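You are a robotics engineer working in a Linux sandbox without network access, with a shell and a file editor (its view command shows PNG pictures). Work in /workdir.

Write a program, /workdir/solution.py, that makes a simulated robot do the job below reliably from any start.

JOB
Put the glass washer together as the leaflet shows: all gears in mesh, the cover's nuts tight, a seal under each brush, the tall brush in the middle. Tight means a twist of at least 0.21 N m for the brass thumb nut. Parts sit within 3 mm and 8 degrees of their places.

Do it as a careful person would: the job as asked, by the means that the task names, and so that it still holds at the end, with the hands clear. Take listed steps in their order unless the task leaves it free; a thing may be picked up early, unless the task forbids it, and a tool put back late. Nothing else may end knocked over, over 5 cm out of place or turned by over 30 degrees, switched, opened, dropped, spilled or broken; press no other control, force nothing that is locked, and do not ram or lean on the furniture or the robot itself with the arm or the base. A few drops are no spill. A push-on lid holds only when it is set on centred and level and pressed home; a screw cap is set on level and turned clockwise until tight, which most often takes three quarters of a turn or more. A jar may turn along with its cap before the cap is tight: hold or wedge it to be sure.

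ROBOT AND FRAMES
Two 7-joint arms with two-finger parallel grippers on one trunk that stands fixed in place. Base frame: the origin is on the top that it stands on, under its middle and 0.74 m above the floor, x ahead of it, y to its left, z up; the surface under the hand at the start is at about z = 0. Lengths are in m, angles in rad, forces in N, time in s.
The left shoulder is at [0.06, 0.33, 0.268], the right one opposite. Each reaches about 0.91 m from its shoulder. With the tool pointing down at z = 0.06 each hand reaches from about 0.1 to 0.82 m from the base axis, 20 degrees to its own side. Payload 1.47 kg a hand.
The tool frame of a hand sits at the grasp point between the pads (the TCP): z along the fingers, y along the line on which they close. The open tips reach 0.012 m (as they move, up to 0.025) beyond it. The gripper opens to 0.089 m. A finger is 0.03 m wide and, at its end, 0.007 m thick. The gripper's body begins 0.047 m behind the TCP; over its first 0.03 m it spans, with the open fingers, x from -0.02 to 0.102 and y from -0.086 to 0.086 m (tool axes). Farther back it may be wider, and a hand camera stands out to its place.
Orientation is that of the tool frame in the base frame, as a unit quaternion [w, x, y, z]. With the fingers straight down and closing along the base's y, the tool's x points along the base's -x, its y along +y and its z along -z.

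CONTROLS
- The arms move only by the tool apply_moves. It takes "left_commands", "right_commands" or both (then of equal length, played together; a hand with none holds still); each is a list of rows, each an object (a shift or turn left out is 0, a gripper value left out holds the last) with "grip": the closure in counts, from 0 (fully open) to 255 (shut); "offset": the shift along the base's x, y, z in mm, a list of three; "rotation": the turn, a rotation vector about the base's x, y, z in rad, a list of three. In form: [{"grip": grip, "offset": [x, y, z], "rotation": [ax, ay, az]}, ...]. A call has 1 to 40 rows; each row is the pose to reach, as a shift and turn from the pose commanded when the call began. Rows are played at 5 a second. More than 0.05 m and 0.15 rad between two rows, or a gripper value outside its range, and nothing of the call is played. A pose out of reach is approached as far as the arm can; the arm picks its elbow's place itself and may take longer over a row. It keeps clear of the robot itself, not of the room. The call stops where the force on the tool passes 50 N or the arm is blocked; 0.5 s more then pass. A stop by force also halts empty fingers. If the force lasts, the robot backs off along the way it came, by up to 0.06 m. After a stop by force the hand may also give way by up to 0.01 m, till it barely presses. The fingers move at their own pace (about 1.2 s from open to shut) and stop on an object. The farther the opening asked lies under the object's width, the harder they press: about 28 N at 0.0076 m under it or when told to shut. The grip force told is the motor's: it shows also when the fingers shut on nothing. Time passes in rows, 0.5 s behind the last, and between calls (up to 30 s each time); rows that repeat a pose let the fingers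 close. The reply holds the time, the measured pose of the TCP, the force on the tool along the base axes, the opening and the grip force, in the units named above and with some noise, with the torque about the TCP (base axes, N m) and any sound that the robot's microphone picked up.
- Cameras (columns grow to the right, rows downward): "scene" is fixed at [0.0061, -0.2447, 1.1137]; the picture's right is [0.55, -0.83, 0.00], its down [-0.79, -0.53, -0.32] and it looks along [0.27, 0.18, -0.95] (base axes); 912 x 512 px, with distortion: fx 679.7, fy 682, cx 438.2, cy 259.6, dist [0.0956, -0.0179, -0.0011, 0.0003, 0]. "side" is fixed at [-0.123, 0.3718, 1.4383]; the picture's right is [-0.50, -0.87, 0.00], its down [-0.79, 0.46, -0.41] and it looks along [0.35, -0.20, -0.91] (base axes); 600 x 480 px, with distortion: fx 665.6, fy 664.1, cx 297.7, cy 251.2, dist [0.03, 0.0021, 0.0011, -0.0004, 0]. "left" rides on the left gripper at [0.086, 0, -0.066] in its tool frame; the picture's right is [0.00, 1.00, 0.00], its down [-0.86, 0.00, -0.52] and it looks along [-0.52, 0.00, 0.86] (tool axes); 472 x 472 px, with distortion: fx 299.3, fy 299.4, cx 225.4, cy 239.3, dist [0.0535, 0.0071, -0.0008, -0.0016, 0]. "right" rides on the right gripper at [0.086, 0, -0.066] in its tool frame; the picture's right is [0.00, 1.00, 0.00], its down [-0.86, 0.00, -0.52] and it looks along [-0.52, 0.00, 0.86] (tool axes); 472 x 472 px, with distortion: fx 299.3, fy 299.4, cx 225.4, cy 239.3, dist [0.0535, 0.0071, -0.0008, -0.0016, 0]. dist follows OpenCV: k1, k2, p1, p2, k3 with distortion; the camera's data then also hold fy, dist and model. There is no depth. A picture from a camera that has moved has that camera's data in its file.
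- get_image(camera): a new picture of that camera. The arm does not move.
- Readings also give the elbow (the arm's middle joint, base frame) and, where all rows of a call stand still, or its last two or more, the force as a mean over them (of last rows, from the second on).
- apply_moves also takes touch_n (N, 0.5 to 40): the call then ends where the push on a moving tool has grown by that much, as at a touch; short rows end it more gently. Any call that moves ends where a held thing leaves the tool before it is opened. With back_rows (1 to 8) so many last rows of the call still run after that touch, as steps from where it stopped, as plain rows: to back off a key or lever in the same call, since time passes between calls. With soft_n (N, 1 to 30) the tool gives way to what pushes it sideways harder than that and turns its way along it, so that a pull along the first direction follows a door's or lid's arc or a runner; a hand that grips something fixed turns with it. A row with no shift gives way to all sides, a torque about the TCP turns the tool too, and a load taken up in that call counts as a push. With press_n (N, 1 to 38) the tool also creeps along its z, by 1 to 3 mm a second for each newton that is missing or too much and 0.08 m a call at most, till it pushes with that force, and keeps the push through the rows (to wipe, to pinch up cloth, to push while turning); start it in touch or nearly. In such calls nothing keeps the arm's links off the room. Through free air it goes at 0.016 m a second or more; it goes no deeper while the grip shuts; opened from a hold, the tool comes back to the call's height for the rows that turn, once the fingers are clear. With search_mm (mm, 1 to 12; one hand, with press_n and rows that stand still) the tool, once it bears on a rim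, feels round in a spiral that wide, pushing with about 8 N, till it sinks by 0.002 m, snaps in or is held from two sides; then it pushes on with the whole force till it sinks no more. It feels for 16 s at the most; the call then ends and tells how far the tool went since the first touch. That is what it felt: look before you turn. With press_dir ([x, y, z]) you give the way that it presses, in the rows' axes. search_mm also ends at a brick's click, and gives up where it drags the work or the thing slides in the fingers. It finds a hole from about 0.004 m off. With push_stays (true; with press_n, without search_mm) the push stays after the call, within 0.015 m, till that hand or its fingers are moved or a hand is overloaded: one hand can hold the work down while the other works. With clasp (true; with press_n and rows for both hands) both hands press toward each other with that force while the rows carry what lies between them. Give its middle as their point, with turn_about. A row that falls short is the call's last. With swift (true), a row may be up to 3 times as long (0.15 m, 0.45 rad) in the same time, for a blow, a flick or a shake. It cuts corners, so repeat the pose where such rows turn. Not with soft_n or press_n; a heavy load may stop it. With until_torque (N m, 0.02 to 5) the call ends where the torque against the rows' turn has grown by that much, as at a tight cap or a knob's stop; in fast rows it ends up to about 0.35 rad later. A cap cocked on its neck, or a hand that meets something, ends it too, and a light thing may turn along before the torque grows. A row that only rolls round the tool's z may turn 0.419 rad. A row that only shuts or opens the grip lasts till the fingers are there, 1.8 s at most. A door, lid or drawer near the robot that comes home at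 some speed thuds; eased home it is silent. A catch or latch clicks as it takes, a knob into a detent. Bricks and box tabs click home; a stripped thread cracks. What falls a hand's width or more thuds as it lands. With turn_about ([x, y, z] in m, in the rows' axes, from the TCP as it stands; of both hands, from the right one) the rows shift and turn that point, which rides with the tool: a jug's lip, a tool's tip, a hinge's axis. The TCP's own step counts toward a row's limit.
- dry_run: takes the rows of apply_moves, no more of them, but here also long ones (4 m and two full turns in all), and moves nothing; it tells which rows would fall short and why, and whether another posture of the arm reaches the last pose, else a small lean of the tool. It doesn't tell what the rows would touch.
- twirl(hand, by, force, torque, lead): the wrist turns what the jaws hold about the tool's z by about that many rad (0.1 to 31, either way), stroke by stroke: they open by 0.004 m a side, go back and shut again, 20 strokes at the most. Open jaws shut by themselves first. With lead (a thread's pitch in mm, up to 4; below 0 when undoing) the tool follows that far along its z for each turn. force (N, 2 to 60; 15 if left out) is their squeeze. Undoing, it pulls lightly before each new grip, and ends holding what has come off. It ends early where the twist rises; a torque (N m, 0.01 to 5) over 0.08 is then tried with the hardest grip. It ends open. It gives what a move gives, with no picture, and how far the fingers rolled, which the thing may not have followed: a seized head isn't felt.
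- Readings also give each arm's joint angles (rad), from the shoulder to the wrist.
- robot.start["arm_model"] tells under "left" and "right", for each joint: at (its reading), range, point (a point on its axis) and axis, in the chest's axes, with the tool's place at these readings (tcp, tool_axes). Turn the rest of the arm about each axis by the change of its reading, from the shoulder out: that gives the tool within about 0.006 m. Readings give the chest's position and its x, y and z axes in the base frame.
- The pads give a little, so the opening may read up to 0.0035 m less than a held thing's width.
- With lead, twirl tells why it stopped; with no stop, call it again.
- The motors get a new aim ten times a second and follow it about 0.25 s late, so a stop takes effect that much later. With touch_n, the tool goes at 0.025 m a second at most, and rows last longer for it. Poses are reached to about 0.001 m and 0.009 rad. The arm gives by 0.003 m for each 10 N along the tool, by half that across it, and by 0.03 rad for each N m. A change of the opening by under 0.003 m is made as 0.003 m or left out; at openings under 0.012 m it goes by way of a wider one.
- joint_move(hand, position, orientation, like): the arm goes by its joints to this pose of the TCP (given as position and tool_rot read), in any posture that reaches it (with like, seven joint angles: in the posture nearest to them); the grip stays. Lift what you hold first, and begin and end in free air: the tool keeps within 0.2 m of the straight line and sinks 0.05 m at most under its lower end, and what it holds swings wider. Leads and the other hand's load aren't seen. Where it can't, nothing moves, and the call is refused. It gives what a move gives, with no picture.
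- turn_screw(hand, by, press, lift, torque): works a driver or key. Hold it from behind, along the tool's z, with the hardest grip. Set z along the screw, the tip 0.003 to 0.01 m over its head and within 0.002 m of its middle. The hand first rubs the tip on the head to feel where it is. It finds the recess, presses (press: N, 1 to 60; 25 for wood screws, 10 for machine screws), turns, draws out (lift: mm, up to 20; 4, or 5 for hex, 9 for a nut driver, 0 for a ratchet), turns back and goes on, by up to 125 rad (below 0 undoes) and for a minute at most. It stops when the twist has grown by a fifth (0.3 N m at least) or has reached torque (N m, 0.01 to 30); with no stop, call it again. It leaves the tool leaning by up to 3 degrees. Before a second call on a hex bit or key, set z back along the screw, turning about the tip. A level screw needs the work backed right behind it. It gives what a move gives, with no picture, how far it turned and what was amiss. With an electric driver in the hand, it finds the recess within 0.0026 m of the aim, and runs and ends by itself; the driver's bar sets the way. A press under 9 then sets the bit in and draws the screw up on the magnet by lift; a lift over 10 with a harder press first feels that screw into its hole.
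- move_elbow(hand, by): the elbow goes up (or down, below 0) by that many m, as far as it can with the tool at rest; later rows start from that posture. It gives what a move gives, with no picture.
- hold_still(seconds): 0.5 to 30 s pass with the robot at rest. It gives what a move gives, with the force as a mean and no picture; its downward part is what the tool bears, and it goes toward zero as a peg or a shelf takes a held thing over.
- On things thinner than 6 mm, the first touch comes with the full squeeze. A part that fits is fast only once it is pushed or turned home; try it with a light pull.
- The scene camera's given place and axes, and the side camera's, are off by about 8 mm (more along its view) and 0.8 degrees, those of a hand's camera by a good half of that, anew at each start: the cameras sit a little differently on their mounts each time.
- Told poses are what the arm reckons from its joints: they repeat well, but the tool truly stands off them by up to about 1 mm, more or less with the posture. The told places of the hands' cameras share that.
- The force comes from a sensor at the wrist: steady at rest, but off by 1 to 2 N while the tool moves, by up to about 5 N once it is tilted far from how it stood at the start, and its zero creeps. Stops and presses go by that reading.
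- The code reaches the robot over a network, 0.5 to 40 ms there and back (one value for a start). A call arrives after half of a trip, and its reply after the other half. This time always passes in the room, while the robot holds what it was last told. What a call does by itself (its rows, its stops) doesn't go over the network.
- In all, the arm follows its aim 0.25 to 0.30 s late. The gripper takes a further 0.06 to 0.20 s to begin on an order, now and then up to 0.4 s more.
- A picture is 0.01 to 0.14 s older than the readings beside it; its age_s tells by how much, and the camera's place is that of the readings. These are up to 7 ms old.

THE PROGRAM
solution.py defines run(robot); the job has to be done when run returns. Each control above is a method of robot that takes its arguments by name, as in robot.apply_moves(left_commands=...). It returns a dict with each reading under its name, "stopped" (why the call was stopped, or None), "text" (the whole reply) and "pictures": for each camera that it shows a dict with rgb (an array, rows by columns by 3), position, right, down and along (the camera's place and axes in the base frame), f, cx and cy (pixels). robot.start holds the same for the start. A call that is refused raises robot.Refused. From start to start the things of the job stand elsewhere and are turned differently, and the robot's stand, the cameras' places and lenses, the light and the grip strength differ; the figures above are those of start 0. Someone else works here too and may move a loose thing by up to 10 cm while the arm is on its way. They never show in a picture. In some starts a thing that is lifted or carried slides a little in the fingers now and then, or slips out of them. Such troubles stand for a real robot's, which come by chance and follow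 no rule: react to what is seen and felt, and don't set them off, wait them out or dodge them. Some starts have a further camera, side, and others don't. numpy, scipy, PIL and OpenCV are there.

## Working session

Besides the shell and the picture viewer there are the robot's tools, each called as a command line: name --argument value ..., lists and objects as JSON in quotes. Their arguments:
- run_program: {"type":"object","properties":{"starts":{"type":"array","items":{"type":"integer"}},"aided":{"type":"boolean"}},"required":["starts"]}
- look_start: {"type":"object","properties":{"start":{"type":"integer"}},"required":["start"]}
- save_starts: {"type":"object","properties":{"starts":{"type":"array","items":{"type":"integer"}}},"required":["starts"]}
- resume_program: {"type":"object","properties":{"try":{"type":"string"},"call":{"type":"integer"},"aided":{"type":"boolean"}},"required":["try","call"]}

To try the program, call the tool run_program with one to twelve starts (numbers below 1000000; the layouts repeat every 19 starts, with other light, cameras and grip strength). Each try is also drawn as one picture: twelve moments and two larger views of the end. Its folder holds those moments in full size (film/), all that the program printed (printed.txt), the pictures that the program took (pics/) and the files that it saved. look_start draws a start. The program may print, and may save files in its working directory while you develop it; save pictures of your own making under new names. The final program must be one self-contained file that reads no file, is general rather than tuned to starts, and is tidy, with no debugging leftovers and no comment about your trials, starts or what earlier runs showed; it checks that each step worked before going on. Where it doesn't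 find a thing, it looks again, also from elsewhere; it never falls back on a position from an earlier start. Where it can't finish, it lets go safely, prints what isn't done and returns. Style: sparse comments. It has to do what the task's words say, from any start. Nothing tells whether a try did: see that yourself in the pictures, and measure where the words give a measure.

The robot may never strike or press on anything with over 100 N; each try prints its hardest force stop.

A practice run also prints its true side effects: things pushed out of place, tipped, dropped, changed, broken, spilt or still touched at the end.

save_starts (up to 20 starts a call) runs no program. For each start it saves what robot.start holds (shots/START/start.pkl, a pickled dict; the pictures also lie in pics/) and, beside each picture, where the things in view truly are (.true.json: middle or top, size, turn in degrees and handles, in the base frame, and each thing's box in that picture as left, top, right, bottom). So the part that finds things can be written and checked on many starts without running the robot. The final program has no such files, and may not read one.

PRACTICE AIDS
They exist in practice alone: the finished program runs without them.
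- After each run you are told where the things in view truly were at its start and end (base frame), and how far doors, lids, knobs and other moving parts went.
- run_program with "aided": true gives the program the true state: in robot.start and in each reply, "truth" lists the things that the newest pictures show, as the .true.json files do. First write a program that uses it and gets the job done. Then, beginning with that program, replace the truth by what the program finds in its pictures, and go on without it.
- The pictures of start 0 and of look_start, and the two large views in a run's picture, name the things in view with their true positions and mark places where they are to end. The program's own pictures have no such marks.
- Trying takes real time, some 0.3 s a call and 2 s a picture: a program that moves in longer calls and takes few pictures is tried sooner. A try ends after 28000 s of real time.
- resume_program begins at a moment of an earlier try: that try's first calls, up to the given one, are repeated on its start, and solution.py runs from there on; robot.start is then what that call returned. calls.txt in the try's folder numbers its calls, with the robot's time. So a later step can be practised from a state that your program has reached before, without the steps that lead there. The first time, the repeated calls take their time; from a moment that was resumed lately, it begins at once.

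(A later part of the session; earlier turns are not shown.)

run_program --starts '[224,225,226,227,228,229,230,231,232,233,234,235]' --aided true

```text
start 224: the program ran to its end; ended at 895 s after 658 calls; force stops 0; side effects: none; picture: runs/033_start224/film.png
truly, at the start (base frame, m): glass washer base middle [0.233, 0.019, 0.044], turned -176.0 degrees; gear cover middle [0.36, 0.308, 0.016], turned -95.0 degrees; orange drive pinion middle [0.29, -0.371, 0.013], turned -86.0 degrees; white brush gear middle [0.189, -0.191, 0.048], turned -86.0 degrees; shaft seal middle [0.347, -0.163, 0.01], turned -86.0 degrees; short brush middle [0.165, 0.419, 0.06], turned 84.0 degrees; white brush gear middle [0.195, -0.284, 0.048], turned -86.0 degrees; shaft seal middle [0.351, -0.218, 0.01], turned -86.0 degrees; short brush middle [0.201, 0.322, 0.06], turned -95.0 degrees; white brush gear middle [0.138, -0.483, 0.043], turned -62.0 degrees; shaft seal middle [0.354, -0.273, 0.01], turned -86.0 degrees; short brush middle [0.193, 0.23, 0.06], turned -95.0 degrees; white brush gear middle [0.278, -0.185, 0.048], turned -86.0 degrees; shaft seal middle [0.358, -0.328, 0.01], turned -86.0 degrees; short brush middle [0.418, -0.169, 0.06], turned -86.0 degrees; white brush gear middle [0.284, -0.278, 0.048], turned -86.0 degrees
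truly, at the end (base frame, m): glass washer base middle [0.233, 0.019, 0.044], turned -176.0 degrees; gear cover middle [0.234, 0.018, 0.079], turned -176.0 degrees; orange drive pinion middle [0.29, -0.371, 0.013], turned -86.0 degrees; white brush gear middle [0.271, 0.062, 0.093], turned -56.0 degrees; shaft seal middle [0.347, -0.163, 0.01], turned -86.0 degrees; short brush middle [0.165, 0.419, 0.06], turned 84.0 degrees; white brush gear middle [0.233, 0.018, 0.093], turned -44.0 degrees; shaft seal middle [0.351, -0.218, 0.01], turned -86.0 degrees; short brush middle [0.201, 0.322, 0.06], turned -95.0 degrees; white brush gear middle [0.195, -0.025, 0.093], turned -112.0 degrees; shaft seal middle [0.354, -0.273, 0.01], turned -86.0 degrees; short brush middle [0.193, 0.23, 0.06], turned -95.0 degrees; white brush gear middle [0.19, 0.057, 0.093], turned -56.0 degrees; shaft seal middle [0.358, -0.328, 0.01], turned -86.0 degrees; short brush middle [0.418, -0.169, 0.06], turned -86.0 degrees; white brush gear middle [0.277, -0.02, 0.093], turned 3.0 degrees
MODE 1
6 X cover 0
7 X nut 15
7 the nut does not get tight
7 the nut does not get tight
7 the nut does not get tight
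GAVE UP
sim 896 s, real 3729 s, cpu 338 s

start 225: the program ran to its end; ended at 579 s after 288 calls; force stops 0; side effects: none; picture: runs/033_start225/film.png
truly, at the start (base frame, m): glass washer base middle [0.34, -0.075, 0.044], turned -95.0 degrees; gear cover middle [0.415, 0.219, 0.016], turned -90.0 degrees; orange drive pinion middle [0.33, -0.484, 0.013], turned -90.0 degrees; white brush gear middle [0.24, -0.298, 0.048], turned -90.0 degrees; shaft seal middle [0.4, -0.281, 0.01], turned -90.0 degrees; short brush middle [0.09, 0.207, 0.055], turned 55.0 degrees; white brush gear middle [0.24, -0.391, 0.048], turned -90.0 degrees; shaft seal middle [0.4, -0.336, 0.01], turned -90.0 degrees; short brush middle [0.283, 0.283, 0.06], turned 93.0 degrees; white brush gear middle [0.221, -0.585, 0.043], turned -95.0 degrees; shaft seal middle [0.4, -0.391, 0.01], turned -90.0 degrees; short brush middle [0.255, 0.127, 0.06], turned -90.0 degrees; white brush gear middle [0.33, -0.298, 0.048], turned -90.0 degrees; shaft seal middle [0.4, -0.446, 0.01], turned -90.0 degrees; short brush middle [0.47, -0.291, 0.06], turned -90.0 degrees; white brush gear middle [0.33, -0.391, 0.048], turned -90.0 degrees
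truly, at the end (base frame, m): glass washer base middle [0.34, -0.075, 0.044], turned -95.0 degrees; gear cover middle [0.415, 0.219, 0.016], turned -90.0 degrees; orange drive pinion middle [0.373, -0.167, 0.058], turned 4.0 degrees; white brush gear middle [0.24, -0.298, 0.048], turned -90.0 degrees; shaft seal middle [0.4, -0.281, 0.01], turned -90.0 degrees; short brush middle [0.09, 0.207, 0.055], turned 55.0 degrees; white brush gear middle [0.24, -0.391, 0.048], turned -90.0 degrees; shaft seal middle [0.4, -0.336, 0.01], turned -90.0 degrees; short brush middle [0.283, 0.283, 0.06], turned 93.0 degrees; white brush gear middle [0.221, -0.585, 0.043], turned -95.0 degrees; shaft seal middle [0.4, -0.391, 0.01], turned -90.0 degrees; short brush middle [0.255, 0.127, 0.06], turned -90.0 degrees; white brush gear middle [0.33, -0.298, 0.048], turned -90.0 degrees; shaft seal middle [0.4, -0.446, 0.01], turned -90.0 degrees; short brush middle [0.47, -0.291, 0.06], turned -90.0 degrees; white brush gear middle [0.33, -0.391, 0.048], turned -90.0 degrees
MODE 0
0 X pinion 0
0 the hand met something at the pinion
0 the hand met something at the pinion
0 the hand met something at the pinion
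GAVE UP
sim 579 s, real 1822 s, cpu 265 s

start 226: the program ran to its end; ended at 641 s after 314 calls; force stops 0; side effects: none; picture: runs/033_start226/film.png
truly, at the start (base frame, m): glass washer base middle [0.283, 0.009, 0.044], turned 154.0 degrees; gear cover middle [0.399, 0.32, 0.016], turned -91.0 degrees; orange drive pinion middle [0.33, -0.384, 0.013], turned -90.0 degrees; white brush gear middle [0.24, -0.198, 0.048], turned -90.0 degrees; shaft seal middle [0.4, -0.181, 0.01], turned -90.0 degrees; short brush middle [0.205, 0.422, 0.06], turned 23.0 degrees; white brush gear middle [0.24, -0.291, 0.048], turned -90.0 degrees; shaft seal middle [0.4, -0.236, 0.01], turned -90.0 degrees; short brush middle [0.239, 0.322, 0.06], turned -91.0 degrees; white brush gear middle [0.246, -0.482, 0.043], turned -124.0 degrees; shaft seal middle [0.4, -0.291, 0.01], turned -90.0 degrees; short brush middle [0.238, 0.23, 0.06], turned -91.0 degrees; white brush gear middle [0.33, -0.198, 0.048], turned -90.0 degrees; shaft seal middle [0.4, -0.346, 0.01], turned -90.0 degrees; short brush middle [0.47, -0.191, 0.06], turned -90.0 degrees; white brush gear middle [0.33, -0.291, 0.048], turned -90.0 degrees
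truly, at the end (base frame, m): glass washer base middle [0.283, 0.009, 0.044], turned 154.0 degrees; gear cover middle [0.399, 0.32, 0.016], turned -91.0 degrees; orange drive pinion middle [0.185, 0.013, 0.058], turned -97.0 degrees; white brush gear middle [0.24, -0.198, 0.048], turned -90.0 degrees; shaft seal middle [0.4, -0.181, 0.01], turned -90.0 degrees; short brush middle [0.205, 0.422, 0.06], turned 23.0 degrees; white brush gear middle [0.24, -0.291, 0.048], turned -90.0 degrees; shaft seal middle [0.4, -0.236, 0.01], turned -90.0 degrees; short brush middle [0.239, 0.322, 0.06], turned -91.0 degrees; white brush gear middle [0.246, -0.482, 0.043], turned -124.0 degrees; shaft seal middle [0.4, -0.291, 0.01], turned -90.0 degrees; short brush middle [0.238, 0.23, 0.06], turned -91.0 degrees; white brush gear middle [0.33, -0.198, 0.048], turned -90.0 degrees; shaft seal middle [0.4, -0.346, 0.01], turned -90.0 degrees; short brush middle [0.47, -0.191, 0.06], turned -90.0 degrees; white brush gear middle [0.33, -0.291, 0.048], turned -90.0 degrees
MODE 0
0 X pinion 0
0 the fingers missed the pinion
0 the fingers missed the pinion
0 the fingers missed the pinion
GAVE UP
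sim 641 s, real 2126 s, cpu 275 s

start 227: the program ran to its end; ended at 1280 s after 777 calls; force stops 0; side effects: none; picture: runs/033_start227/film.png
truly, at the start (base frame, m): glass washer base middle [0.359, 0.131, 0.044], turned 175.0 degrees; gear cover middle [0.39, 0.458, 0.016], turned -81.0 degrees; orange drive pinion middle [0.356, -0.276, 0.013], turned -88.0 degrees; white brush gear middle [0.258, -0.094, 0.048], turned -88.0 degrees; shaft seal middle [0.418, -0.071, 0.01], turned -88.0 degrees; short brush middle [0.138, 0.494, 0.055], turned -27.0 degrees; white brush gear middle [0.262, -0.187, 0.048], turned -88.0 degrees; shaft seal middle [0.42, -0.125, 0.01], turned -88.0 degrees; short brush middle [0.233, 0.432, 0.06], turned -81.0 degrees; white brush gear middle [0.266, -0.28, 0.048], turned -88.0 degrees; shaft seal middle [0.422, -0.18, 0.01], turned -88.0 degrees; short brush middle [0.248, 0.341, 0.06], turned -81.0 degrees; white brush gear middle [0.348, -0.09, 0.048], turned -88.0 degrees; shaft seal middle [0.424, -0.235, 0.01], turned -88.0 degrees; short brush middle [0.488, -0.078, 0.06], turned -88.0 degrees; white brush gear middle [0.352, -0.183, 0.048], turned -88.0 degrees
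truly, at the end (base frame, m): glass washer base middle [0.359, 0.131, 0.044], turned 175.0 degrees; gear cover middle [0.36, 0.13, 0.079], turned 175.0 degrees; orange drive pinion middle [0.356, -0.276, 0.013], turned -88.0 degrees; white brush gear middle [0.404, 0.168, 0.093], turned -96.0 degrees; shaft seal middle [0.404, 0.168, 0.078], turned 147.0 degrees; short brush middle [0.322, 0.176, 0.138], turned -151.0 degrees; white brush gear middle [0.359, 0.131, 0.093], turned -52.0 degrees; short brush middle [0.404, 0.168, 0.138], turned 121.0 degrees; white brush gear middle [0.315, 0.094, 0.093], turned -31.0 degrees; short brush middle [0.315, 0.094, 0.138], turned -141.0 degrees; white brush gear middle [0.322, 0.176, 0.093], turned -66.0 degrees; short brush middle [0.396, 0.086, 0.138], turned -125.0 degrees; white brush gear middle [0.396, 0.086, 0.093], turned -67.0 degrees; shaft seal middle [0.323, 0.176, 0.078], turned -70.0 degrees; tall brush middle [0.36, 0.13, 0.174], turned -56.0 degrees; brass thumb nut middle [0.491, -0.15, 0.013], turned -88.0 degrees
MODE 2
6 X cover 15
15 X short brush 0
18 X tall brush 15
18 the hand met something at the tall brush
sim 1280 s, real 4205 s, cpu 605 s

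start 228: the program crashed; ended at 394 s after 230 calls; force stops 0; side effects: gw cover is still touched; picture: runs/033_start228/film.png
truly, at the start (base frame, m): glass washer base middle [0.28, 0.054, 0.044], turned 173.0 degrees; gear cover middle [0.386, 0.338, 0.016], turned -85.0 degrees; orange drive pinion middle [0.319, -0.383, 0.013], turned -92.0 degrees; white brush gear middle [0.234, -0.195, 0.048], turned -92.0 degrees; shaft seal middle [0.394, -0.182, 0.01], turned -92.0 degrees; short brush middle [0.219, 0.416, 0.06], turned -85.0 degrees; white brush gear middle [0.231, -0.288, 0.048], turned -92.0 degrees; shaft seal middle [0.393, -0.237, 0.01], turned -92.0 degrees; short brush middle [0.227, 0.324, 0.06], turned -85.0 degrees; white brush gear middle [0.229, -0.381, 0.048], turned -92.0 degrees; shaft seal middle [0.391, -0.292, 0.01], turned -92.0 degrees; short brush middle [0.235, 0.233, 0.06], turned -85.0 degrees; white brush gear middle [0.324, -0.197, 0.048], turned -92.0 degrees; shaft seal middle [0.39, -0.347, 0.01], turned -92.0 degrees; short brush middle [0.464, -0.194, 0.06], turned -92.0 degrees; white brush gear middle [0.321, -0.29, 0.048], turned -92.0 degrees
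truly, at the end (base frame, m): glass washer base middle [0.28, 0.054, 0.044], turned 173.0 degrees; gear cover middle [0.271, 0.169, 0.151], turned -175.0 degrees; orange drive pinion middle [0.319, -0.383, 0.013], turned -92.0 degrees; white brush gear middle [0.245, 0.099, 0.093], turned -37.0 degrees; shaft seal middle [0.394, -0.182, 0.01], turned -92.0 degrees; short brush middle [0.219, 0.416, 0.06], turned -85.0 degrees; white brush gear middle [0.316, 0.008, 0.093], turned -67.0 degrees; shaft seal middle [0.393, -0.237, 0.01], turned -92.0 degrees; short brush middle [0.227, 0.325, 0.06], turned -85.0 degrees; white brush gear middle [0.234, 0.018, 0.093], turned -2.0 degrees; shaft seal middle [0.391, -0.292, 0.01], turned -92.0 degrees; short brush middle [0.234, 0.234, 0.06], turned -100.0 degrees; white brush gear middle [0.326, 0.089, 0.093], turned -66.0 degrees; shaft seal middle [0.39, -0.347, 0.01], turned -92.0 degrees; short brush middle [0.464, -0.194, 0.06], turned -92.0 degrees; white brush gear middle [0.28, 0.054, 0.093], turned -25.0 degrees
MODE 1
6 X cover 35
6 the left arm has no clear way
6 the left arm has no clear way
6 the left arm has no clear way
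GAVE UP
sim 394 s, real 2310 s, cpu 329 s
Traceback (most recent call last):
  File "solution.py", line 1789, in _run
    if attempt: job.recover()
                ~~~~~~~~~~~^^
  File "solution.py", line 1683, in recover
    self.let_go()
    ~~~~~~~~~~~^^
  File "solution.py", line 1654, in let_go
    self.set_down(arm)
    ~~~~~~~~~~~~~^^^^^
  File "solution.py", line 1647, in set_down
    arm.travel(raised(tool, 40), dip=40, step=6, touch_n=6)
    ~~~~~~~~~~^^^^^^^^^^^^^^^^^^^^^^^^^^^^^^^^^^^^^^^^^^^^^
  File "solution.py", line 1110, in travel
    raise Trouble(f'the {self.name} arm has no clear way')
<run_path>.Trouble: the left arm has no clear way

During handling of the above exception, another exception occurred:

Traceback (most recent call last):
  File "solution.py", line 1750, in run
    try: _run(robot)
         ~~~~^^^^^^^
  File "solution.py", line 1793, in _run
    if attempt == 3: print('GAVE UP'); return job.stand_clear()
                                              ~~~~~~~~~~~~~~~^^
  File "solution.py", line 1694, in stand_clear
    self.let_go()
    ~~~~~~~~~~~^^
  File "solution.py", line 1654, in let_go
    self.set_down(arm)
    ~~~~~~~~~~~~~^^^^^
  File "solution.py", line 1647, in set_down
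    arm.travel(raised(tool, 40), dip=40, step=6, touch_n=6)
    ~~~~~~~~~~^^^^^^^^^^^^^^^^^^^^^^^^^^^^^^^^^^^^^^^^^^^^^
  File "solution.py", line 1110, in travel
    raise Trouble(f'the {self.name} arm has no clear way')
<run_path>.Trouble: the left arm has no clear way

start 229: the program ran to its end; ended at 1271 s after 757 calls; force stops 0; side effects: none; picture: runs/033_start229/film.png
truly, at the start (base frame, m): glass washer base middle [0.307, 0.024, 0.044], turned 163.0 degrees; gear cover middle [0.418, 0.332, 0.016], turned -89.0 degrees; orange drive pinion middle [0.337, -0.367, 0.013], turned -84.0 degrees; white brush gear middle [0.228, -0.192, 0.048], turned -84.0 degrees; shaft seal middle [0.386, -0.158, 0.01], turned -84.0 degrees; short brush middle [0.256, 0.42, 0.06], turned -89.0 degrees; white brush gear middle [0.238, -0.284, 0.048], turned -84.0 degrees; shaft seal middle [0.392, -0.213, 0.01], turned -84.0 degrees; short brush middle [0.258, 0.328, 0.06], turned -89.0 degrees; white brush gear middle [0.165, -0.435, 0.043], turned -6.0 degrees; shaft seal middle [0.397, -0.268, 0.01], turned -84.0 degrees; short brush middle [0.261, 0.236, 0.06], turned -89.0 degrees; white brush gear middle [0.318, -0.182, 0.048], turned -84.0 degrees; shaft seal middle [0.403, -0.322, 0.01], turned -84.0 degrees; short brush middle [0.457, -0.161, 0.06], turned -84.0 degrees; white brush gear middle [0.328, -0.275, 0.048], turned -84.0 degrees
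truly, at the end (base frame, m): glass washer base middle [0.307, 0.024, 0.044], turned 163.0 degrees; gear cover middle [0.307, 0.024, 0.079], turned -17.0 degrees; orange drive pinion middle [0.337, -0.367, 0.013], turned -84.0 degrees; white brush gear middle [0.358, 0.051, 0.093], turned -47.0 degrees; shaft seal middle [0.386, -0.158, 0.01], turned -84.0 degrees; short brush middle [0.256, 0.42, 0.06], turned -89.0 degrees; white brush gear middle [0.306, 0.024, 0.093], turned -35.0 degrees; shaft seal middle [0.304, -0.24, 0.01], turned -17.0 degrees; short brush middle [0.258, 0.328, 0.06], turned -89.0 degrees; white brush gear middle [0.255, -0.003, 0.093], turned 48.0 degrees; shaft seal middle [0.307, 0.025, 0.132], turned -37.0 degrees; short brush middle [0.261, 0.236, 0.06], turned -73.0 degrees; white brush gear middle [0.279, 0.075, 0.093], turned -46.0 degrees; shaft seal middle [0.255, -0.003, 0.078], turned -40.0 degrees; short brush middle [0.457, -0.161, 0.06], turned -84.0 degrees; white brush gear middle [0.334, -0.027, 0.093], turned -47.0 degrees
MODE 1
6 X cover 35
7 the nut slipped out of the hand
7 X nut 15
10 X seal 0
10 the seal does not go on
10 the seal does not go on
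10 the seal does not go on
GAVE UP
sim 1272 s, real 4013 s, cpu 504 s

start 230: the program ran to its end; ended at 766 s after 452 calls; force stops 0; side effects: none; picture: runs/033_start230/film.png
truly, at the start (base frame, m): glass washer base middle [0.273, 0.015, 0.044], turned 5.0 degrees; gear cover middle [0.409, 0.307, 0.016], turned -90.0 degrees; orange drive pinion middle [0.342, -0.374, 0.013], turned -87.0 degrees; white brush gear middle [0.242, -0.193, 0.048], turned -87.0 degrees; shaft seal middle [0.401, -0.167, 0.01], turned -87.0 degrees; short brush middle [0.209, 0.431, 0.06], turned 123.0 degrees; white brush gear middle [0.247, -0.286, 0.048], turned -87.0 degrees; shaft seal middle [0.404, -0.222, 0.01], turned -87.0 degrees; short brush middle [0.249, 0.307, 0.06], turned -90.0 degrees; white brush gear middle [0.203, -0.474, 0.043], turned -127.0 degrees; shaft seal middle [0.407, -0.277, 0.01], turned -87.0 degrees; short brush middle [0.249, 0.215, 0.06], turned -90.0 degrees; white brush gear middle [0.332, -0.188, 0.048], turned -87.0 degrees; shaft seal middle [0.41, -0.332, 0.01], turned -87.0 degrees; short brush middle [0.471, -0.173, 0.06], turned -87.0 degrees; white brush gear middle [0.337, -0.281, 0.048], turned -87.0 degrees
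truly, at the end (base frame, m): glass washer base middle [0.273, 0.015, 0.044], turned 5.0 degrees; gear cover middle [0.273, 0.014, 0.079], turned -175.0 degrees; orange drive pinion middle [0.342, -0.374, 0.013], turned -87.0 degrees; white brush gear middle [0.229, 0.053, 0.093], turned -26.0 degrees; shaft seal middle [0.401, -0.167, 0.01], turned -87.0 degrees; short brush middle [0.209, 0.431, 0.06], turned 123.0 degrees; white brush gear middle [0.311, 0.059, 0.093], turned -20.0 degrees; shaft seal middle [0.404, -0.222, 0.01], turned -87.0 degrees; short brush middle [0.249, 0.307, 0.06], turned -90.0 degrees; white brush gear middle [0.317, -0.022, 0.093], turned -116.0 degrees; shaft seal middle [0.407, -0.277, 0.01], turned -87.0 degrees; short brush middle [0.249, 0.215, 0.06], turned -90.0 degrees; white brush gear middle [0.236, -0.029, 0.093], turned -55.0 degrees; shaft seal middle [0.41, -0.332, 0.01], turned -87.0 degrees; short brush middle [0.471, -0.173, 0.06], turned -87.0 degrees; white brush gear middle [0.273, 0.015, 0.093], turned -12.0 degrees
MODE 1
5 no gear is within reach
5 the gear is not where it was seen
6 X cover 0
7 X nut 6
7 the nut is not on its seat
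7 the nut is not on its seat
7 the nut does not go on
GAVE UP
sim 766 s, real 2870 s, cpu 414 s

start 231: the program ran to its end; ended at 1265 s after 785 calls; force stops 0; side effects: none; picture: runs/033_start231/film.png
truly, at the start (base frame, m): glass washer base middle [0.321, 0.128, 0.044], turned -160.0 degrees; gear cover middle [0.398, 0.428, 0.016], turned -91.0 degrees; orange drive pinion middle [0.389, -0.27, 0.013], turned -85.0 degrees; white brush gear middle [0.284, -0.092, 0.048], turned -85.0 degrees; shaft seal middle [0.442, -0.062, 0.01], turned -85.0 degrees; white brush gear middle [0.292, -0.185, 0.048], turned -85.0 degrees; shaft seal middle [0.447, -0.117, 0.01], turned -85.0 degrees; short brush middle [0.238, 0.43, 0.06], turned -91.0 degrees; white brush gear middle [0.252, -0.383, 0.043], turned -102.0 degrees; shaft seal middle [0.451, -0.172, 0.01], turned -85.0 degrees; short brush middle [0.237, 0.338, 0.06], turned -91.0 degrees; white brush gear middle [0.374, -0.085, 0.048], turned -85.0 degrees; shaft seal middle [0.455, -0.227, 0.01], turned -85.0 degrees; short brush middle [0.513, -0.067, 0.06], turned -85.0 degrees; white brush gear middle [0.381, -0.177, 0.048], turned -85.0 degrees; shaft seal middle [0.46, -0.282, 0.01], turned -85.0 degrees
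truly, at the end (base frame, m): glass washer base middle [0.321, 0.128, 0.044], turned -160.0 degrees; gear cover middle [0.321, 0.127, 0.079], turned -160.0 degrees; orange drive pinion middle [0.389, -0.27, 0.013], turned -85.0 degrees; white brush gear middle [0.346, 0.181, 0.094], turned -68.0 degrees; short brush middle [0.268, 0.152, 0.138], turned -96.0 degrees; white brush gear middle [0.321, 0.127, 0.093], turned -57.0 degrees; short brush middle [0.374, 0.102, 0.138], turned -129.0 degrees; shaft seal middle [0.321, 0.127, 0.095], turned -64.0 degrees; short brush middle [0.367, 0.153, 0.109], turned 118.0 degrees; shaft seal middle [0.297, 0.075, 0.078], turned -39.0 degrees; short brush middle [0.297, 0.075, 0.138], turned -155.0 degrees; tall brush middle [0.529, -0.266, 0.08], turned -85.0 degrees; brass thumb nut middle [0.519, -0.139, 0.013], turned -85.0 degrees; brass thumb nut middle [0.523, -0.194, 0.013], turned -85.0 degrees; blue t-shirt middle [0.478, -0.456, 0.049], its own corners (two of the hem, then the upper outer ends) [[0.596, -0.46, 0.007], [0.453, -0.471, 0.006], [0.594, -0.392, 0.006], [0.551, -0.52, 0.006]], the middle of its top edge [0.341, -0.434, 0.009], 12% lying open; washer cover tray middle [0.338, 0.429, 0.015], turned -91.0 degrees
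MODE 2
6 X cover 15
12 the seal is not where it was seen
15 X short brush 6
17 no short brush stands ready
17 no short brush stands ready
17 no short brush stands ready
17 no short brush stands ready
GAVE UP
sim 1265 s, real 4329 s, cpu 756 s

start 232: the program ran to its end; ended at 398 s after 220 calls; force stops 0; side effects: none; picture: runs/033_start232/film.png
truly, at the start (base frame, m): glass washer base middle [0.308, 0.003, 0.044], turned -178.0 degrees; gear cover middle [0.364, 0.276, 0.016], turned -89.0 degrees; orange drive pinion middle [0.267, -0.439, 0.013], turned -91.0 degrees; white brush gear middle [0.179, -0.251, 0.048], turned -91.0 degrees; shaft seal middle [0.34, -0.236, 0.01], turned -91.0 degrees; short brush middle [0.186, 0.397, 0.06], turned 175.0 degrees; white brush gear middle [0.178, -0.344, 0.048], turned -91.0 degrees; shaft seal middle [0.339, -0.291, 0.01], turned -91.0 degrees; short brush middle [0.204, 0.273, 0.06], turned -89.0 degrees; white brush gear middle [0.168, -0.446, 0.048], turned -23.0 degrees; shaft seal middle [0.338, -0.346, 0.01], turned -91.0 degrees; short brush middle [0.206, 0.181, 0.06], turned -89.0 degrees; white brush gear middle [0.269, -0.253, 0.048], turned -91.0 degrees; shaft seal middle [0.338, -0.401, 0.01], turned -91.0 degrees; short brush middle [0.409, -0.247, 0.06], turned -91.0 degrees; white brush gear middle [0.268, -0.346, 0.048], turned -91.0 degrees
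truly, at the end (base frame, m): glass washer base middle [0.308, 0.003, 0.044], turned -178.0 degrees; gear cover middle [0.364, 0.276, 0.016], turned -89.0 degrees; orange drive pinion middle [0.23, -0.231, 0.013], turned -91.0 degrees; white brush gear middle [0.269, -0.442, 0.048], turned -150.0 degrees; shaft seal middle [0.34, -0.236, 0.01], turned -91.0 degrees; short brush middle [0.186, 0.397, 0.06], turned 175.0 degrees; white brush gear middle [0.178, -0.344, 0.048], turned -91.0 degrees; shaft seal middle [0.339, -0.291, 0.01], turned -91.0 degrees; short brush middle [0.204, 0.273, 0.06], turned -89.0 degrees; white brush gear middle [0.168, -0.446, 0.048], turned -23.0 degrees; shaft seal middle [0.338, -0.346, 0.01], turned -91.0 degrees; short brush middle [0.206, 0.181, 0.06], turned -89.0 degrees; white brush gear middle [0.292, -0.252, 0.048], turned -40.0 degrees; shaft seal middle [0.338, -0.401, 0.01], turned -91.0 degrees; short brush middle [0.41, -0.247, 0.06], turned -91.0 degrees; white brush gear middle [0.268, -0.346, 0.048], turned -91.0 degrees
MODE 0
0 X pinion 35
0 the hand met something at the pinion
0 the hand met something at the pinion
0 the hand met something at the pinion
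GAVE UP
sim 398 s, real 951 s, cpu 81 s

start 233: the program ran to its end; ended at 554 s after 279 calls; force stops 0; side effects: none; picture: runs/033_start233/film.png
truly, at the start (base frame, m): glass washer base middle [0.28, -0.069, 0.044], turned 15.0 degrees; gear cover middle [0.419, 0.213, 0.016], turned -89.0 degrees; orange drive pinion middle [0.371, -0.463, 0.013], turned -83.0 degrees; white brush gear middle [0.259, -0.288, 0.048], turned -83.0 degrees; shaft seal middle [0.416, -0.253, 0.01], turned -83.0 degrees; short brush middle [0.12, 0.211, 0.055], turned 5.0 degrees; white brush gear middle [0.27, -0.381, 0.048], turned -83.0 degrees; shaft seal middle [0.423, -0.307, 0.01], turned -83.0 degrees; short brush middle [0.259, 0.211, 0.06], turned -89.0 degrees; shaft seal middle [0.429, -0.362, 0.01], turned -83.0 degrees; short brush middle [0.26, 0.119, 0.06], turned -89.0 degrees; white brush gear middle [0.349, -0.278, 0.048], turned -83.0 degrees; shaft seal middle [0.436, -0.417, 0.01], turned -83.0 degrees; short brush middle [0.487, -0.254, 0.06], turned -83.0 degrees; white brush gear middle [0.36, -0.37, 0.048], turned -83.0 degrees; shaft seal middle [0.442, -0.471, 0.01], turned -83.0 degrees
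truly, at the end (base frame, m): glass washer base middle [0.28, -0.069, 0.044], turned 15.0 degrees; gear cover middle [0.419, 0.213, 0.016], turned -89.0 degrees; orange drive pinion middle [0.359, -0.026, 0.058], turned -57.0 degrees; white brush gear middle [0.259, -0.288, 0.048], turned -83.0 degrees; shaft seal middle [0.416, -0.253, 0.01], turned -83.0 degrees; short brush middle [0.12, 0.211, 0.055], turned 5.0 degrees; white brush gear middle [0.27, -0.381, 0.048], turned -83.0 degrees; shaft seal middle [0.423, -0.307, 0.01], turned -83.0 degrees; short brush middle [0.259, 0.211, 0.06], turned -89.0 degrees; white brush gear middle [0.156, -0.517, 0.043], turned -168.0 degrees; shaft seal middle [0.429, -0.362, 0.01], turned -83.0 degrees; short brush middle [0.26, 0.119, 0.06], turned -89.0 degrees; white brush gear middle [0.349, -0.278, 0.048], turned -83.0 degrees; shaft seal middle [0.436, -0.417, 0.01], turned -83.0 degrees; short brush middle [0.487, -0.254, 0.06], turned -83.0 degrees; white brush gear middle [0.36, -0.37, 0.048], turned -83.0 degrees
MODE 0
0 X pinion 15
0 the pinion is not where it was seen
0 the pinion is not where it was seen
0 the pinion is not where it was seen
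GAVE UP
sim 554 s, real 2016 s, cpu 276 s

start 234: the program ran to its end; ended at 1716 s after 989 calls; force stops 0; side effects: none; picture: runs/033_start234/film.png
truly, at the start (base frame, m): glass washer base middle [0.292, 0.15, 0.044], turned -88.0 degrees; gear cover middle [0.391, 0.465, 0.016], turned -88.0 degrees; orange drive pinion middle [0.327, -0.235, 0.013], turned -90.0 degrees; white brush gear middle [0.237, -0.05, 0.048], turned -90.0 degrees; shaft seal middle [0.396, -0.032, 0.01], turned -90.0 degrees; short brush middle [0.212, 0.587, 0.06], turned -5.0 degrees; white brush gear middle [0.237, -0.143, 0.048], turned -90.0 degrees; shaft seal middle [0.397, -0.087, 0.01], turned -90.0 degrees; short brush middle [0.231, 0.46, 0.06], turned -88.0 degrees; white brush gear middle [0.237, -0.236, 0.048], turned -90.0 degrees; shaft seal middle [0.397, -0.142, 0.01], turned -90.0 degrees; short brush middle [0.234, 0.368, 0.06], turned -88.0 degrees; white brush gear middle [0.327, -0.049, 0.048], turned -90.0 degrees; shaft seal middle [0.397, -0.197, 0.01], turned -90.0 degrees; short brush middle [0.467, -0.042, 0.06], turned -90.0 degrees; white brush gear middle [0.327, -0.142, 0.048], turned -90.0 degrees
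truly, at the end (base frame, m): glass washer base middle [0.292, 0.15, 0.044], turned -88.0 degrees; gear cover middle [0.293, 0.149, 0.079], turned -88.0 degrees; orange drive pinion middle [0.327, -0.235, 0.013], turned -90.0 degrees; white brush gear middle [0.253, 0.107, 0.093], turned -119.0 degrees; shaft seal middle [0.25, 0.189, 0.078], turned 180.0 degrees; short brush middle [0.37, 0.436, 0.06], turned -66.0 degrees; white brush gear middle [0.292, 0.15, 0.093], turned -41.0 degrees; shaft seal middle [0.332, 0.193, 0.078], turned -86.0 degrees; short brush middle [0.369, 0.303, 0.033], turned 92.0 degrees; white brush gear middle [0.335, 0.111, 0.093], turned -59.0 degrees; shaft seal middle [0.293, 0.15, 0.094], turned -77.0 degrees; short brush middle [0.335, 0.111, 0.138], turned 175.0 degrees; white brush gear middle [0.25, 0.189, 0.093], turned -86.0 degrees; shaft seal middle [0.335, 0.111, 0.078], turned -25.0 degrees; short brush middle [0.253, 0.107, 0.138], turned 152.0 degrees; white brush gear middle [0.331, 0.193, 0.093], turned -58.0 degrees
MODE 2
5 the gear slipped out of the hand
6 X cover 15
10 the seal is not where it was seen
15 X short brush 0
15 the short brush slipped out of the hand
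15 the short brush is not in the hand as it should be
15 the short brush is not in the hand as it should be
GAVE UP
sim 1716 s, real 5394 s, cpu 883 s

start 235: the program ran to its end; ended at 1074 s after 646 calls; force stops 0; side effects: none; picture: runs/033_start235/film.png
truly, at the start (base frame, m): glass washer base middle [0.389, 0.051, 0.044], turned 0.0 degrees; gear cover middle [0.399, 0.37, 0.016], turned -87.0 degrees; orange drive pinion middle [0.378, -0.329, 0.013], turned -87.0 degrees; white brush gear middle [0.279, -0.148, 0.048], turned -87.0 degrees; shaft seal middle [0.438, -0.123, 0.01], turned -87.0 degrees; short brush middle [0.156, 0.38, 0.055], turned -102.0 degrees; white brush gear middle [0.284, -0.241, 0.048], turned -87.0 degrees; shaft seal middle [0.441, -0.178, 0.01], turned -87.0 degrees; short brush middle [0.239, 0.362, 0.06], turned -87.0 degrees; shaft seal middle [0.444, -0.233, 0.01], turned -87.0 degrees; short brush middle [0.244, 0.27, 0.06], turned -87.0 degrees; white brush gear middle [0.369, -0.143, 0.048], turned -87.0 degrees; shaft seal middle [0.446, -0.288, 0.01], turned -87.0 degrees; short brush middle [0.509, -0.13, 0.06], turned -87.0 degrees; white brush gear middle [0.374, -0.236, 0.048], turned -87.0 degrees; shaft seal middle [0.449, -0.343, 0.01], turned -87.0 degrees
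truly, at the end (base frame, m): glass washer base middle [0.389, 0.051, 0.044], turned 0.0 degrees; gear cover middle [0.39, 0.05, 0.079], turned 179.0 degrees; orange drive pinion middle [0.378, -0.329, 0.013], turned -87.0 degrees; white brush gear middle [0.348, 0.092, 0.093], turned -60.0 degrees; shaft seal middle [0.306, 0.032, 0.078], turned -135.0 degrees; short brush middle [0.156, 0.38, 0.055], turned -102.0 degrees; white brush gear middle [0.43, 0.091, 0.093], turned -26.0 degrees; shaft seal middle [0.389, 0.051, 0.094], turned -22.0 degrees; short brush middle [0.239, 0.362, 0.06], turned -87.0 degrees; white brush gear middle [0.43, 0.009, 0.093], turned -121.0 degrees; shaft seal middle [0.349, 0.092, 0.078], turned 52.0 degrees; short brush middle [0.244, 0.27, 0.06], turned -87.0 degrees; white brush gear middle [0.348, 0.01, 0.093], turned -60.0 degrees; shaft seal middle [0.431, 0.091, 0.078], turned -58.0 degrees; short brush middle [0.509, -0.13, 0.06], turned -87.0 degrees; white brush gear middle [0.389, 0.051, 0.093], turned -17.0 degrees
MODE 1
1 the gear is not where it was seen
6 X cover 0
7 X nut 0
7 the nut is not in the hand as it should be
10 X seal 6
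11 X seal 35
11 the seal is not where it was seen
sim 1074 s, real 3823 s, cpu 435 s
```

```bash
cd /workdir/dev; for s in 225 226 232 233; do echo "== $s"; grep -h "PLAN.*pinion\|MEASURE.*pinion\|^PRINT\|^DROP\|FALLEN\|RESCUE" ../runs/033_start$s/log.txt | grep -v None | sed -E 's/ +/ /g' | cut -c1-110 | head -22; done
```

```text
== 225
PRINT MODE 0
 PLAN right pinion [ 330.97 -483.77 5. ] 7.3 0
 MEASURE 53 pinion slack 6 [ 330.16 -483.68 5. ] moved [-0.81 0.09] -0.01 share 0.88
 MEASURE 53 pinion slack 18 [ 330.15 -483.68 5. ] moved [-0.81 0.09] 0.01 share 0.88
DROP pinion 0 [ 373.25 -166.33 123.1 ]
PRINT 0 X pinion 0
 FALLEN pinion [ 374. -166. 58.] share 65 [ 373.32 -166.8 55.64] 174 -59 
 RESCUE PLAN right 79.1 (-125, 57, -131)
 RESCUE PLAN right 79.1 (-125, 57, -131)
PRINT 0 the hand met something at the pinion
 FALLEN pinion [ 374. -168. 58.] share 66 [ 372.73 -166.87 53.49] 176 -141 
 RESCUE PLAN right 70.7 (-125, 57, -76)
 RESCUE PLAN right 70.7 (-125, 57, -76)
PRINT 0 the hand met something at the pinion
 FALLEN pinion [ 374. -166. 58.] share 63 [ 373.09 -166.38 54.37] 174 78 
 RESCUE PLAN right 58.1 (-125, 49, -86)
 RESCUE PLAN right 58.1 (-125, 49, -86)
PRINT 0 the hand met something at the pinion
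PRINT GAVE UP
PRINT sim 579 s, real 1822 s, cpu 265 s
== 226
PRINT MODE 0
 PLAN right pinion [ 330.21 -384.16 5. ] 8.5 0
 MEASURE 54 pinion slack 6 [ 329.71 -383.96 5. ] moved [-0.5 0.2] 0.06 share 0.87
 MEASURE 54 pinion slack 18 [ 329.72 -383.96 5. ] moved [-0.49 0.2 ] 0.06 share 0.87
DROP pinion 0 [185.47 12.44 123. ]
PRINT 0 X pinion 0
 FALLEN pinion [184. 12. 58.] share 74 [185.39 12.45 54.68] 180 -5 
 RESCUE PLAN left 44.4 (-125, 55, 168)
 RESCUE PLAN left 44.4 (-125, 55, 168)
PRINT 0 the fingers missed the pinion
 FALLEN pinion [184. 12. 58.] share 74 [185.06 12.48 54.39] 180 135 
 RESCUE PLAN left 47.1 (-125, 55, 172)
 RESCUE PLAN left 47.1 (-125, 55, 172)
PRINT 0 the fingers missed the pinion
 FALLEN pinion [184. 12. 58.] share 76 [185. 12.33 54.48] 180 -7 
 RESCUE PLAN left 45.0 (-125, 55, 171)
 RESCUE PLAN left 45.0 (-125, 55, 171)
PRINT 0 the fingers missed the pinion
PRINT GAVE UP
PRINT sim 641 s, real 2126 s, cpu 275 s
== 232
PRINT MODE 0
 PLAN right pinion [ 267.38 -439.41 5. ] 11.4 0
 MEASURE 53 pinion slack 6 [ 266.77 -438.5 5. ] moved [-0.61 0.91] 0.30 share 0.90
 MEASURE 53 pinion slack 18 [ 266.78 -438.51 5. ] moved [-0.6 0.9] 0.29 share 0.90
DROP pinion 35 [226.54 -93.94 122.9 ]
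PRINT 0 X pinion 35
 PLAN right pinion [ 217.85 -241.86 5. ] 88.8 15
 PLAN left pinion [ 217.85 -241.86 5. ] 88.7 0
 PLAN right pinion [ 217.85 -241.86 5. ] 55.8 15
 PLAN left pinion [ 217.85 -241.86 5. ] 61.6 0
 PLAN right pinion [ 217.85 -241.86 5. ] 42.7 0
 PLAN left pinion [ 217.85 -241.86 5. ] 23.8 0
 MEASURE 116 pinion slack 6 [ 214.14 -239.07 5. ] moved [-3.71 2.79] 5.06 share 0.46
 MEASURE 116 pinion slack 18 [ 229.93 -228.13 5. ] moved [12.08 13.73] 3.17 share 0.69
PRINT 0 the hand met something at the pinion
 PLAN right pinion [ 228.7 -230.87 5. ] 65.6 30
 PLAN left pinion [ 228.7 -230.87 5. ] 62.1 0
 PLAN right pinion [ 228.7 -230.87 5. ] 55.4 30
 PLAN left pinion [ 228.7 -230.87 5. ] 52.0 0
 PLAN right pinion [ 228.7 -230.87 5. ] 55.4 30
 PLAN left pinion [ 228.7 -230.87 5. ] 52.1 0
 MEASURE 161 pinion slack 6 [ 229.48 -228.58 5. ] moved [0.78 2.29] 0.04 share 0.73
== 233
PRINT MODE 0
 PLAN right pinion [ 371.37 -461.72 5. ] 8.6 0
 MEASURE 54 pinion slack 6 [ 370.92 -461.94 5. ] moved [-0.45 -0.21] -0.53 share 0.89
 MEASURE 54 pinion slack 18 [ 370.92 -461.94 5. ] moved [-0.45 -0.21] -0.55 share 0.89
DROP pinion 15 [356.1 -27.94 143.3 ]
PRINT 0 X pinion 15
 FALLEN pinion [360. -24. 58.] share 66 [358.8 -24.59 59.02] 2 -95 
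 PLAN right pinion [358.83 -24.26 51.03] 13.4 0
 MEASURE 135 pinion slack 6 [358.83 -24.26 51.03] moved [0. 0.] 0.00 share 0.00
 MEASURE 135 pinion slack 18 [358.83 -24.26 51.03] moved [0. 0.] 0.00 share 0.00
 MEASURE 135 pinion slack 10 [358.83 -24.26 51.03] moved [0. 0.] 0.00 share 0.00
 MEASURE 135 pinion slack 10 [361.41 -23.55 55.03] moved [2.58 0.71] -5.35 share 0.66
 MEASURE 135 pinion slack 10 [358.83 -24.26 47.03] moved [0. 0.] 0.00 share 0.00
PRINT 0 the pinion is not where it was seen
 FALLEN pinion [360. -24. 58.] share 67 [358.67 -24.51 58.72] 3 -138 
 PLAN right pinion [358.97 -24.24 50.73] 24.5 0
 MEASURE 205 pinion slack 6 [358.97 -24.24 50.73] moved [0. 0.] 0.00 share 0.00
 MEASURE 205 pinion slack 18 [358.97 -24.24 50.73] moved [0. 0.] 0.00 share 0.00
 MEASURE 205 pinion slack 10 [358.97 -24.24 50.73] moved [0. 0.] 0.00 share 0.00
 MEASURE 205 pinion slack 10 [357.29 -24.81 54.73] moved [-1.68 -0.58] 2.02 share 0.53
 MEASURE 205 pinion slack 10 [358.97 -24.24 46.73] moved [0. 0.] 0.00 share 0.00
PRINT 0 the pinion is not where it was seen
```

```bash
cd /workdir/dev; for s in 224 230; do echo "== $s"; awk '/^[0-9]/{n=$1} /DROP nut/{on=1} on&&(/PLAN.*nut|MEASURE.*nut|HELD|^PRINT|^DROP|FALLEN|RESCUE/||/(insert|feel_nut)\/lower/){print n,$0}' ../runs/033_start$s/log.txt | grep -v None | sed -E 's/ +/ /g; s/ [0-9]+ [0-9.]+ \([0-9]+\)//; s/ h[-0-9].*//' | cut -c1-100 | head -34; done
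```

```text
== 224
268 DROP nut 15 [342.19 4.19 139.9 ]
269 PRINT 7 X nut 15
277 PLAN right nut [ 422.96 -240.41 5. ] 1.0 0
281 MEASURE 282 nut slack 6 [ 422.32 -240.32 5. ] moved [-0.64 0.09] -0.00 share 0.95
281 MEASURE 282 nut slack 18 [ 422.32 -240.31 5. ] moved [-0.64 0.1 ] -0.00 share 0.95
290 HELD 291 nut [ 0.02 0.04 -0.49] [0. 3. 0.] share 0.84
293 r fit/put_on/insert/lower [335.9 26. 111.8]
295 HELD 296 nut [-0.02 0.03 -0.22] [-0. -2. -0.] share 0.52
295 HELD 296 nut [-1.58 0.03 0.46] [ -0. -84. 0.] share 0.83
298 r fit/put_on/insert/lower [336.7 24.8 114.3]
300 r fit/put_on/insert/lower [336.8 23. 106.9]
305 r fit/tighten/feel_nut/lower [336.6 25.7 119.8]
413 r fit/tighten/feel_nut/lower [336.5 26. 119. ]
414 PRINT 7 the nut does not get tight
426 l fit/tighten/feel_nut/lower [336.1 25.3 119.6]
534 l fit/tighten/feel_nut/lower [336.1 25.2 119.8]
535 PRINT 7 the nut does not get tight
547 l fit/tighten/feel_nut/lower [335.7 25.1 119.6]
655 l fit/tighten/feel_nut/lower [336.4 25.1 118.6]
656 PRINT 7 the nut does not get tight
656 PRINT GAVE UP
658 PRINT sim 896 s, real 3729 s, cpu 338 s
== 230
312 DROP nut 6 [178.1 1.69 160.4 ]
313 PRINT 7 X nut 6
327 PLAN right nut [ 480.47 -301.01 5. ] 9.3 0
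327 PLAN right nut [220.36 -13.55 72.7 ] 0.7 0
332 MEASURE 333 nut slack 6 [216.46 -13.8 72.7 ] moved [-3.9 -0.25] 0.00 share 0.70
332 MEASURE 333 nut slack 18 [216.46 -13.8 72.7 ] moved [-3.9 -0.24] 0.00 share 0.71
342 HELD 343 nut [-0.02 0. 1.31] [ 0. -0. 0.] share 0.53
342 HELD 343 nut [-2.78 -0.07 4.55] [0. 4. 0.] share 0.77
342 HELD 343 nut [-2.79 -0.07 4.56] [0. 4. 0.] share 0.76
345 r fit/put_on/insert/lower [172.3 10.4 110. ]
350 r fit/tighten/feel_nut/lower [171.7 7.6 110.1]
351 PRINT 7 the nut is not on its seat
368 PLAN right nut [ 480.47 -301.01 5. ] 12.3 0
368 PLAN left nut [182.16 3.67 72.7 ] 2.9 0
373 MEASURE 374 nut slack 6 [177.15 0.13 72.7 ] moved [-5.01 -3.53] -0.00 share 0.59
373 MEASURE 374 nut slack 18 [177.13 0.12 72.7 ] moved [-5.03 -3.55] -0.00 share 0.58
373 MEASURE 374 nut slack 10 [177.08 0.09 72.7 ] moved [-0.07 -0.04] 0.00 share 0.56
373 MEASURE 374 nut slack 10 [173.92 2.94 76.7 ] moved [-3.23 2.81] -0.00 share 0.72
380 HELD 381 nut [-0.01 -0.02 1.27] [-0. -1. -0.] share 0.49
380 HELD 381 nut [ 5.15 0. -1.49] [ -0. 304. -0.] share 0.48
380 HELD 381 nut [ 0.28 -0.01 -0.69] [ -0. -91. 0.] share 0.68
380 HELD 381 nut [ 2.79 -0.02 0.64] [ 0. 287. 0.] share 0.47
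385 l fit/put_on/insert/lower [170.3 8.5 120.2]
387 l fit/put_on/insert/lower [170.2 4.9 104.5]
393 l fit/tighten/feel_nut/lower [171. 6.6 109.4]
394 PRINT 7 the nut is not on its seat
418 PLAN right nut [ 480.47 -301.01 5. ] 12.1 0
418 PLAN left nut [182.27 4.24 72.7 ] 2.6 0
423 MEASURE 424 nut slack 6 [177.27 1.14 72.7 ] moved [-5. -3.11] 0.00 share 0.54
423 MEASURE 424 nut slack 18 [172.4 5.52 72.7 ] moved [-9.87 1.28] 0.00 share 0.65
423 MEASURE 424 nut slack 10 [177.29 1.14 72.7 ] moved [ 4.89 -4.38] 0.00 share 0.55
423 MEASURE 424 nut slack 10 [173.99 3.87 76.7 ] moved [ 1.59 -1.65] 0.00 share 0.67
423 MEASURE 424 nut slack 10 [170.76 7.2 68.7 ] moved [-1.64 1.68] -0.00 share 0.92
430 HELD 431 nut [ 0.01 -0.02 0.76] [ 0. 3. -0.] share 0.74
```

```bash
cd /workdir/dev && sed -n '30,200p' off.py | cut -c1-220; sed -n '/^def measure(/,$p' ../src/b_vision.py | head -50
```

```text
            for q in p[free]: cv2.circle(im,tuple(int(a) for a in (q+.5)*S),int(S>3),(255,0,255) if pc.contrast else (255,255,0),-1)
    if crop is not None:
        c=v.project(np.array([crop[0]],float))[0]*S;im=cv2.getRectSubPix(im,(crop[1],)*2,tuple(float(a) for a in np.clip(c,0,472*S-1)))
    im=im[::-1,::-1].copy();cv2.putText(im,text,(4,16),0,.55,(0,255,255),2);return im
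def mont(ims,cols,out='/tmp/a.png'):
    ims=list(ims)
    while len(ims)%cols: ims.append(ims[0]*0)
    cv2.imwrite(out,np.vstack([np.hstack(ims[i:i+cols]) for i in range(0,len(ims),cols)]))
def fulltruth(s):
    T=truth(s);P=[p for p in T if p.kind is PINION][0];b=[p for p in T if p.kind is SHORT_BRUSH and p.position[0]>380][0]
    a=azimuth(b.position-P.position)-azimuth([140,194.5]);u=toward(a-90)
    return T+[Part(NUT,frame(b.position+u*d)) for d in(72,128)]+[Part(TALL_BRUSH,frame(b.position+u*200))]
try: MOUNTS=pickle.load(open('/workdir/dev/mounts.pkl','rb'))
except Exception: pass
KINDS={k.name:k for k in (BASE,PINION,GEAR,COVER,NUT,SEAL,SHORT_BRUSH,TALL_BRUSH)}
def _part(p): return p and Part(KINDS[p[0]],p[1])
def rundir(s): return s if isinstance(s,str) else sorted(glob.glob(f'/workdir/runs/*_start{s}'))[-1]
def views(s,ns=None,tag=None):
    d=rundir(s);out={}
    fs=sorted((f[:-4] for f in glob.glob(d+'/pics/*.png') if '/000_' not in f and f.endswith(('left.png','right.png'))),key=lambda f:int(f.split('/')[-1].split('_')[0]))
    R=pickle.load(open(d+'/views.pkl','rb'))
    for f,r in zip(fs[-len(R):],R):
        if (ns is not None and r['n'] not in ns) or (tag and tag not in r['tag']): continue
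        try: p=json.load(open(f+'.json'))
        except FileNotFoundError: print('no',f);continue
        p['rgb']=cv2.imread(f+'.png')[:,:,::-1]
        v=View(p,r['position'],r['gap'],r['mount']);v.n=r['n'];v.tag=r['tag'];v.hand=r['hand'];v.r=r
        v.parts=[_part(q) for q in r['parts']];v.load=_part(r['load']);v.fitted=[_part(q) for q in r['fitted']];v.trays=r['trays'];out[v.n]=v
    return out
def measure(view, part, others, slack):
    """Refines where a part stands; gives its pose and how well it matches."""
    kind = part.kind
    reach = apart(part.pose, view.camera) + kind.radius
    before = [other for other in others
              if other is not part and apart(other.pose, view.camera) - other.kind.radius < reach]
    sight = view, kind.pieces, part.position[2], view.layers(before)
    ranges = slack, slack, 1000 * min(slack / kind.radius, np.radians(kind.period / 2)) + .01
    fit = Fit([sight], lambda x: [inverse(view.camera) @ slid(part.pose, x)], 3).search(ranges).refine(ranges)
    return slid(part.pose, fit.x), fit.shares()[0]


def measure_held(view, load, slide, spin, ranges, spread):
    """Refines how a part lies between the pads: shifted across, slid down, tipped and spun."""
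    pads, down = frame((0, 0, fingertip(view.gap) - 8)), -load.pose[:3, 2]

    def shifted(x):
        shift = x[0] * np.cross((0, 1, 0), down) + (slide + x[1]) * down + (0, x[4], 0)
        return pads @ nudge([*shift, 0, x[2], 0]) @ inverse(pads) @ load.pose @ upright(0, 0, 0, spin + x[3])

    camera = inverse(view.mount) @ np.diag([1, view.gap / SEAL.width if load.kind is SEAL else 1, 1, 1])
    fit = Fit([(view, load.kind.pieces, 0, view.layers([]))], lambda x: [camera @ shifted(x)], 5)
    twist = 90 / load.kind.radius if load.kind.period else .001
    fit.search((*ranges, twist, 0)).refine((*spread, twist, .1))
    return shifted(fit.x), fit.shares()[0]


def calibrate(views, base=None):
    """Finds how the camera sits on the hand: from the fingers, and from the base seen from several sides."""
    mount = views[0].mount
    sights = [(view, finger_pieces(view.gap), 0, view.layers([], hand=False)) for view in views]
    if base is None:
        fit = Fit(sights, lambda x: [inverse(mount @ nudge(x))] * len(views), 6)
        fit.search((12, 12, 24, 0, 0, 0), 4).search((2, 2, 4, 0, 0, 25)).refine([10] * 3 + [3] * 3)
        return mount @ nudge(fit.x), None

    def relatives(x):
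        camera, place = inverse(mount @ nudge(x)), slid(base.pose, x[6:9])
        return [camera] * len(views) + [camera @ inverse(view.tool @ nudge(error)) @ place
                                        for view, error in zip(views, x[9:].reshape(-1, 6))]

    sights += [(view, BASE.pieces, 0, view.layers([])) for view in views]
    spread = [10] * 8 + [50] + ([.2] * 3 + [.7] * 3) * len(views)
    x = Fit(sights, relatives, len(spread)).refine(spread, (6, 5, 4, 3, 2, 1.5, 1.5)).x
    return mount @ nudge(x), slid(base.pose, x[6:9])
```

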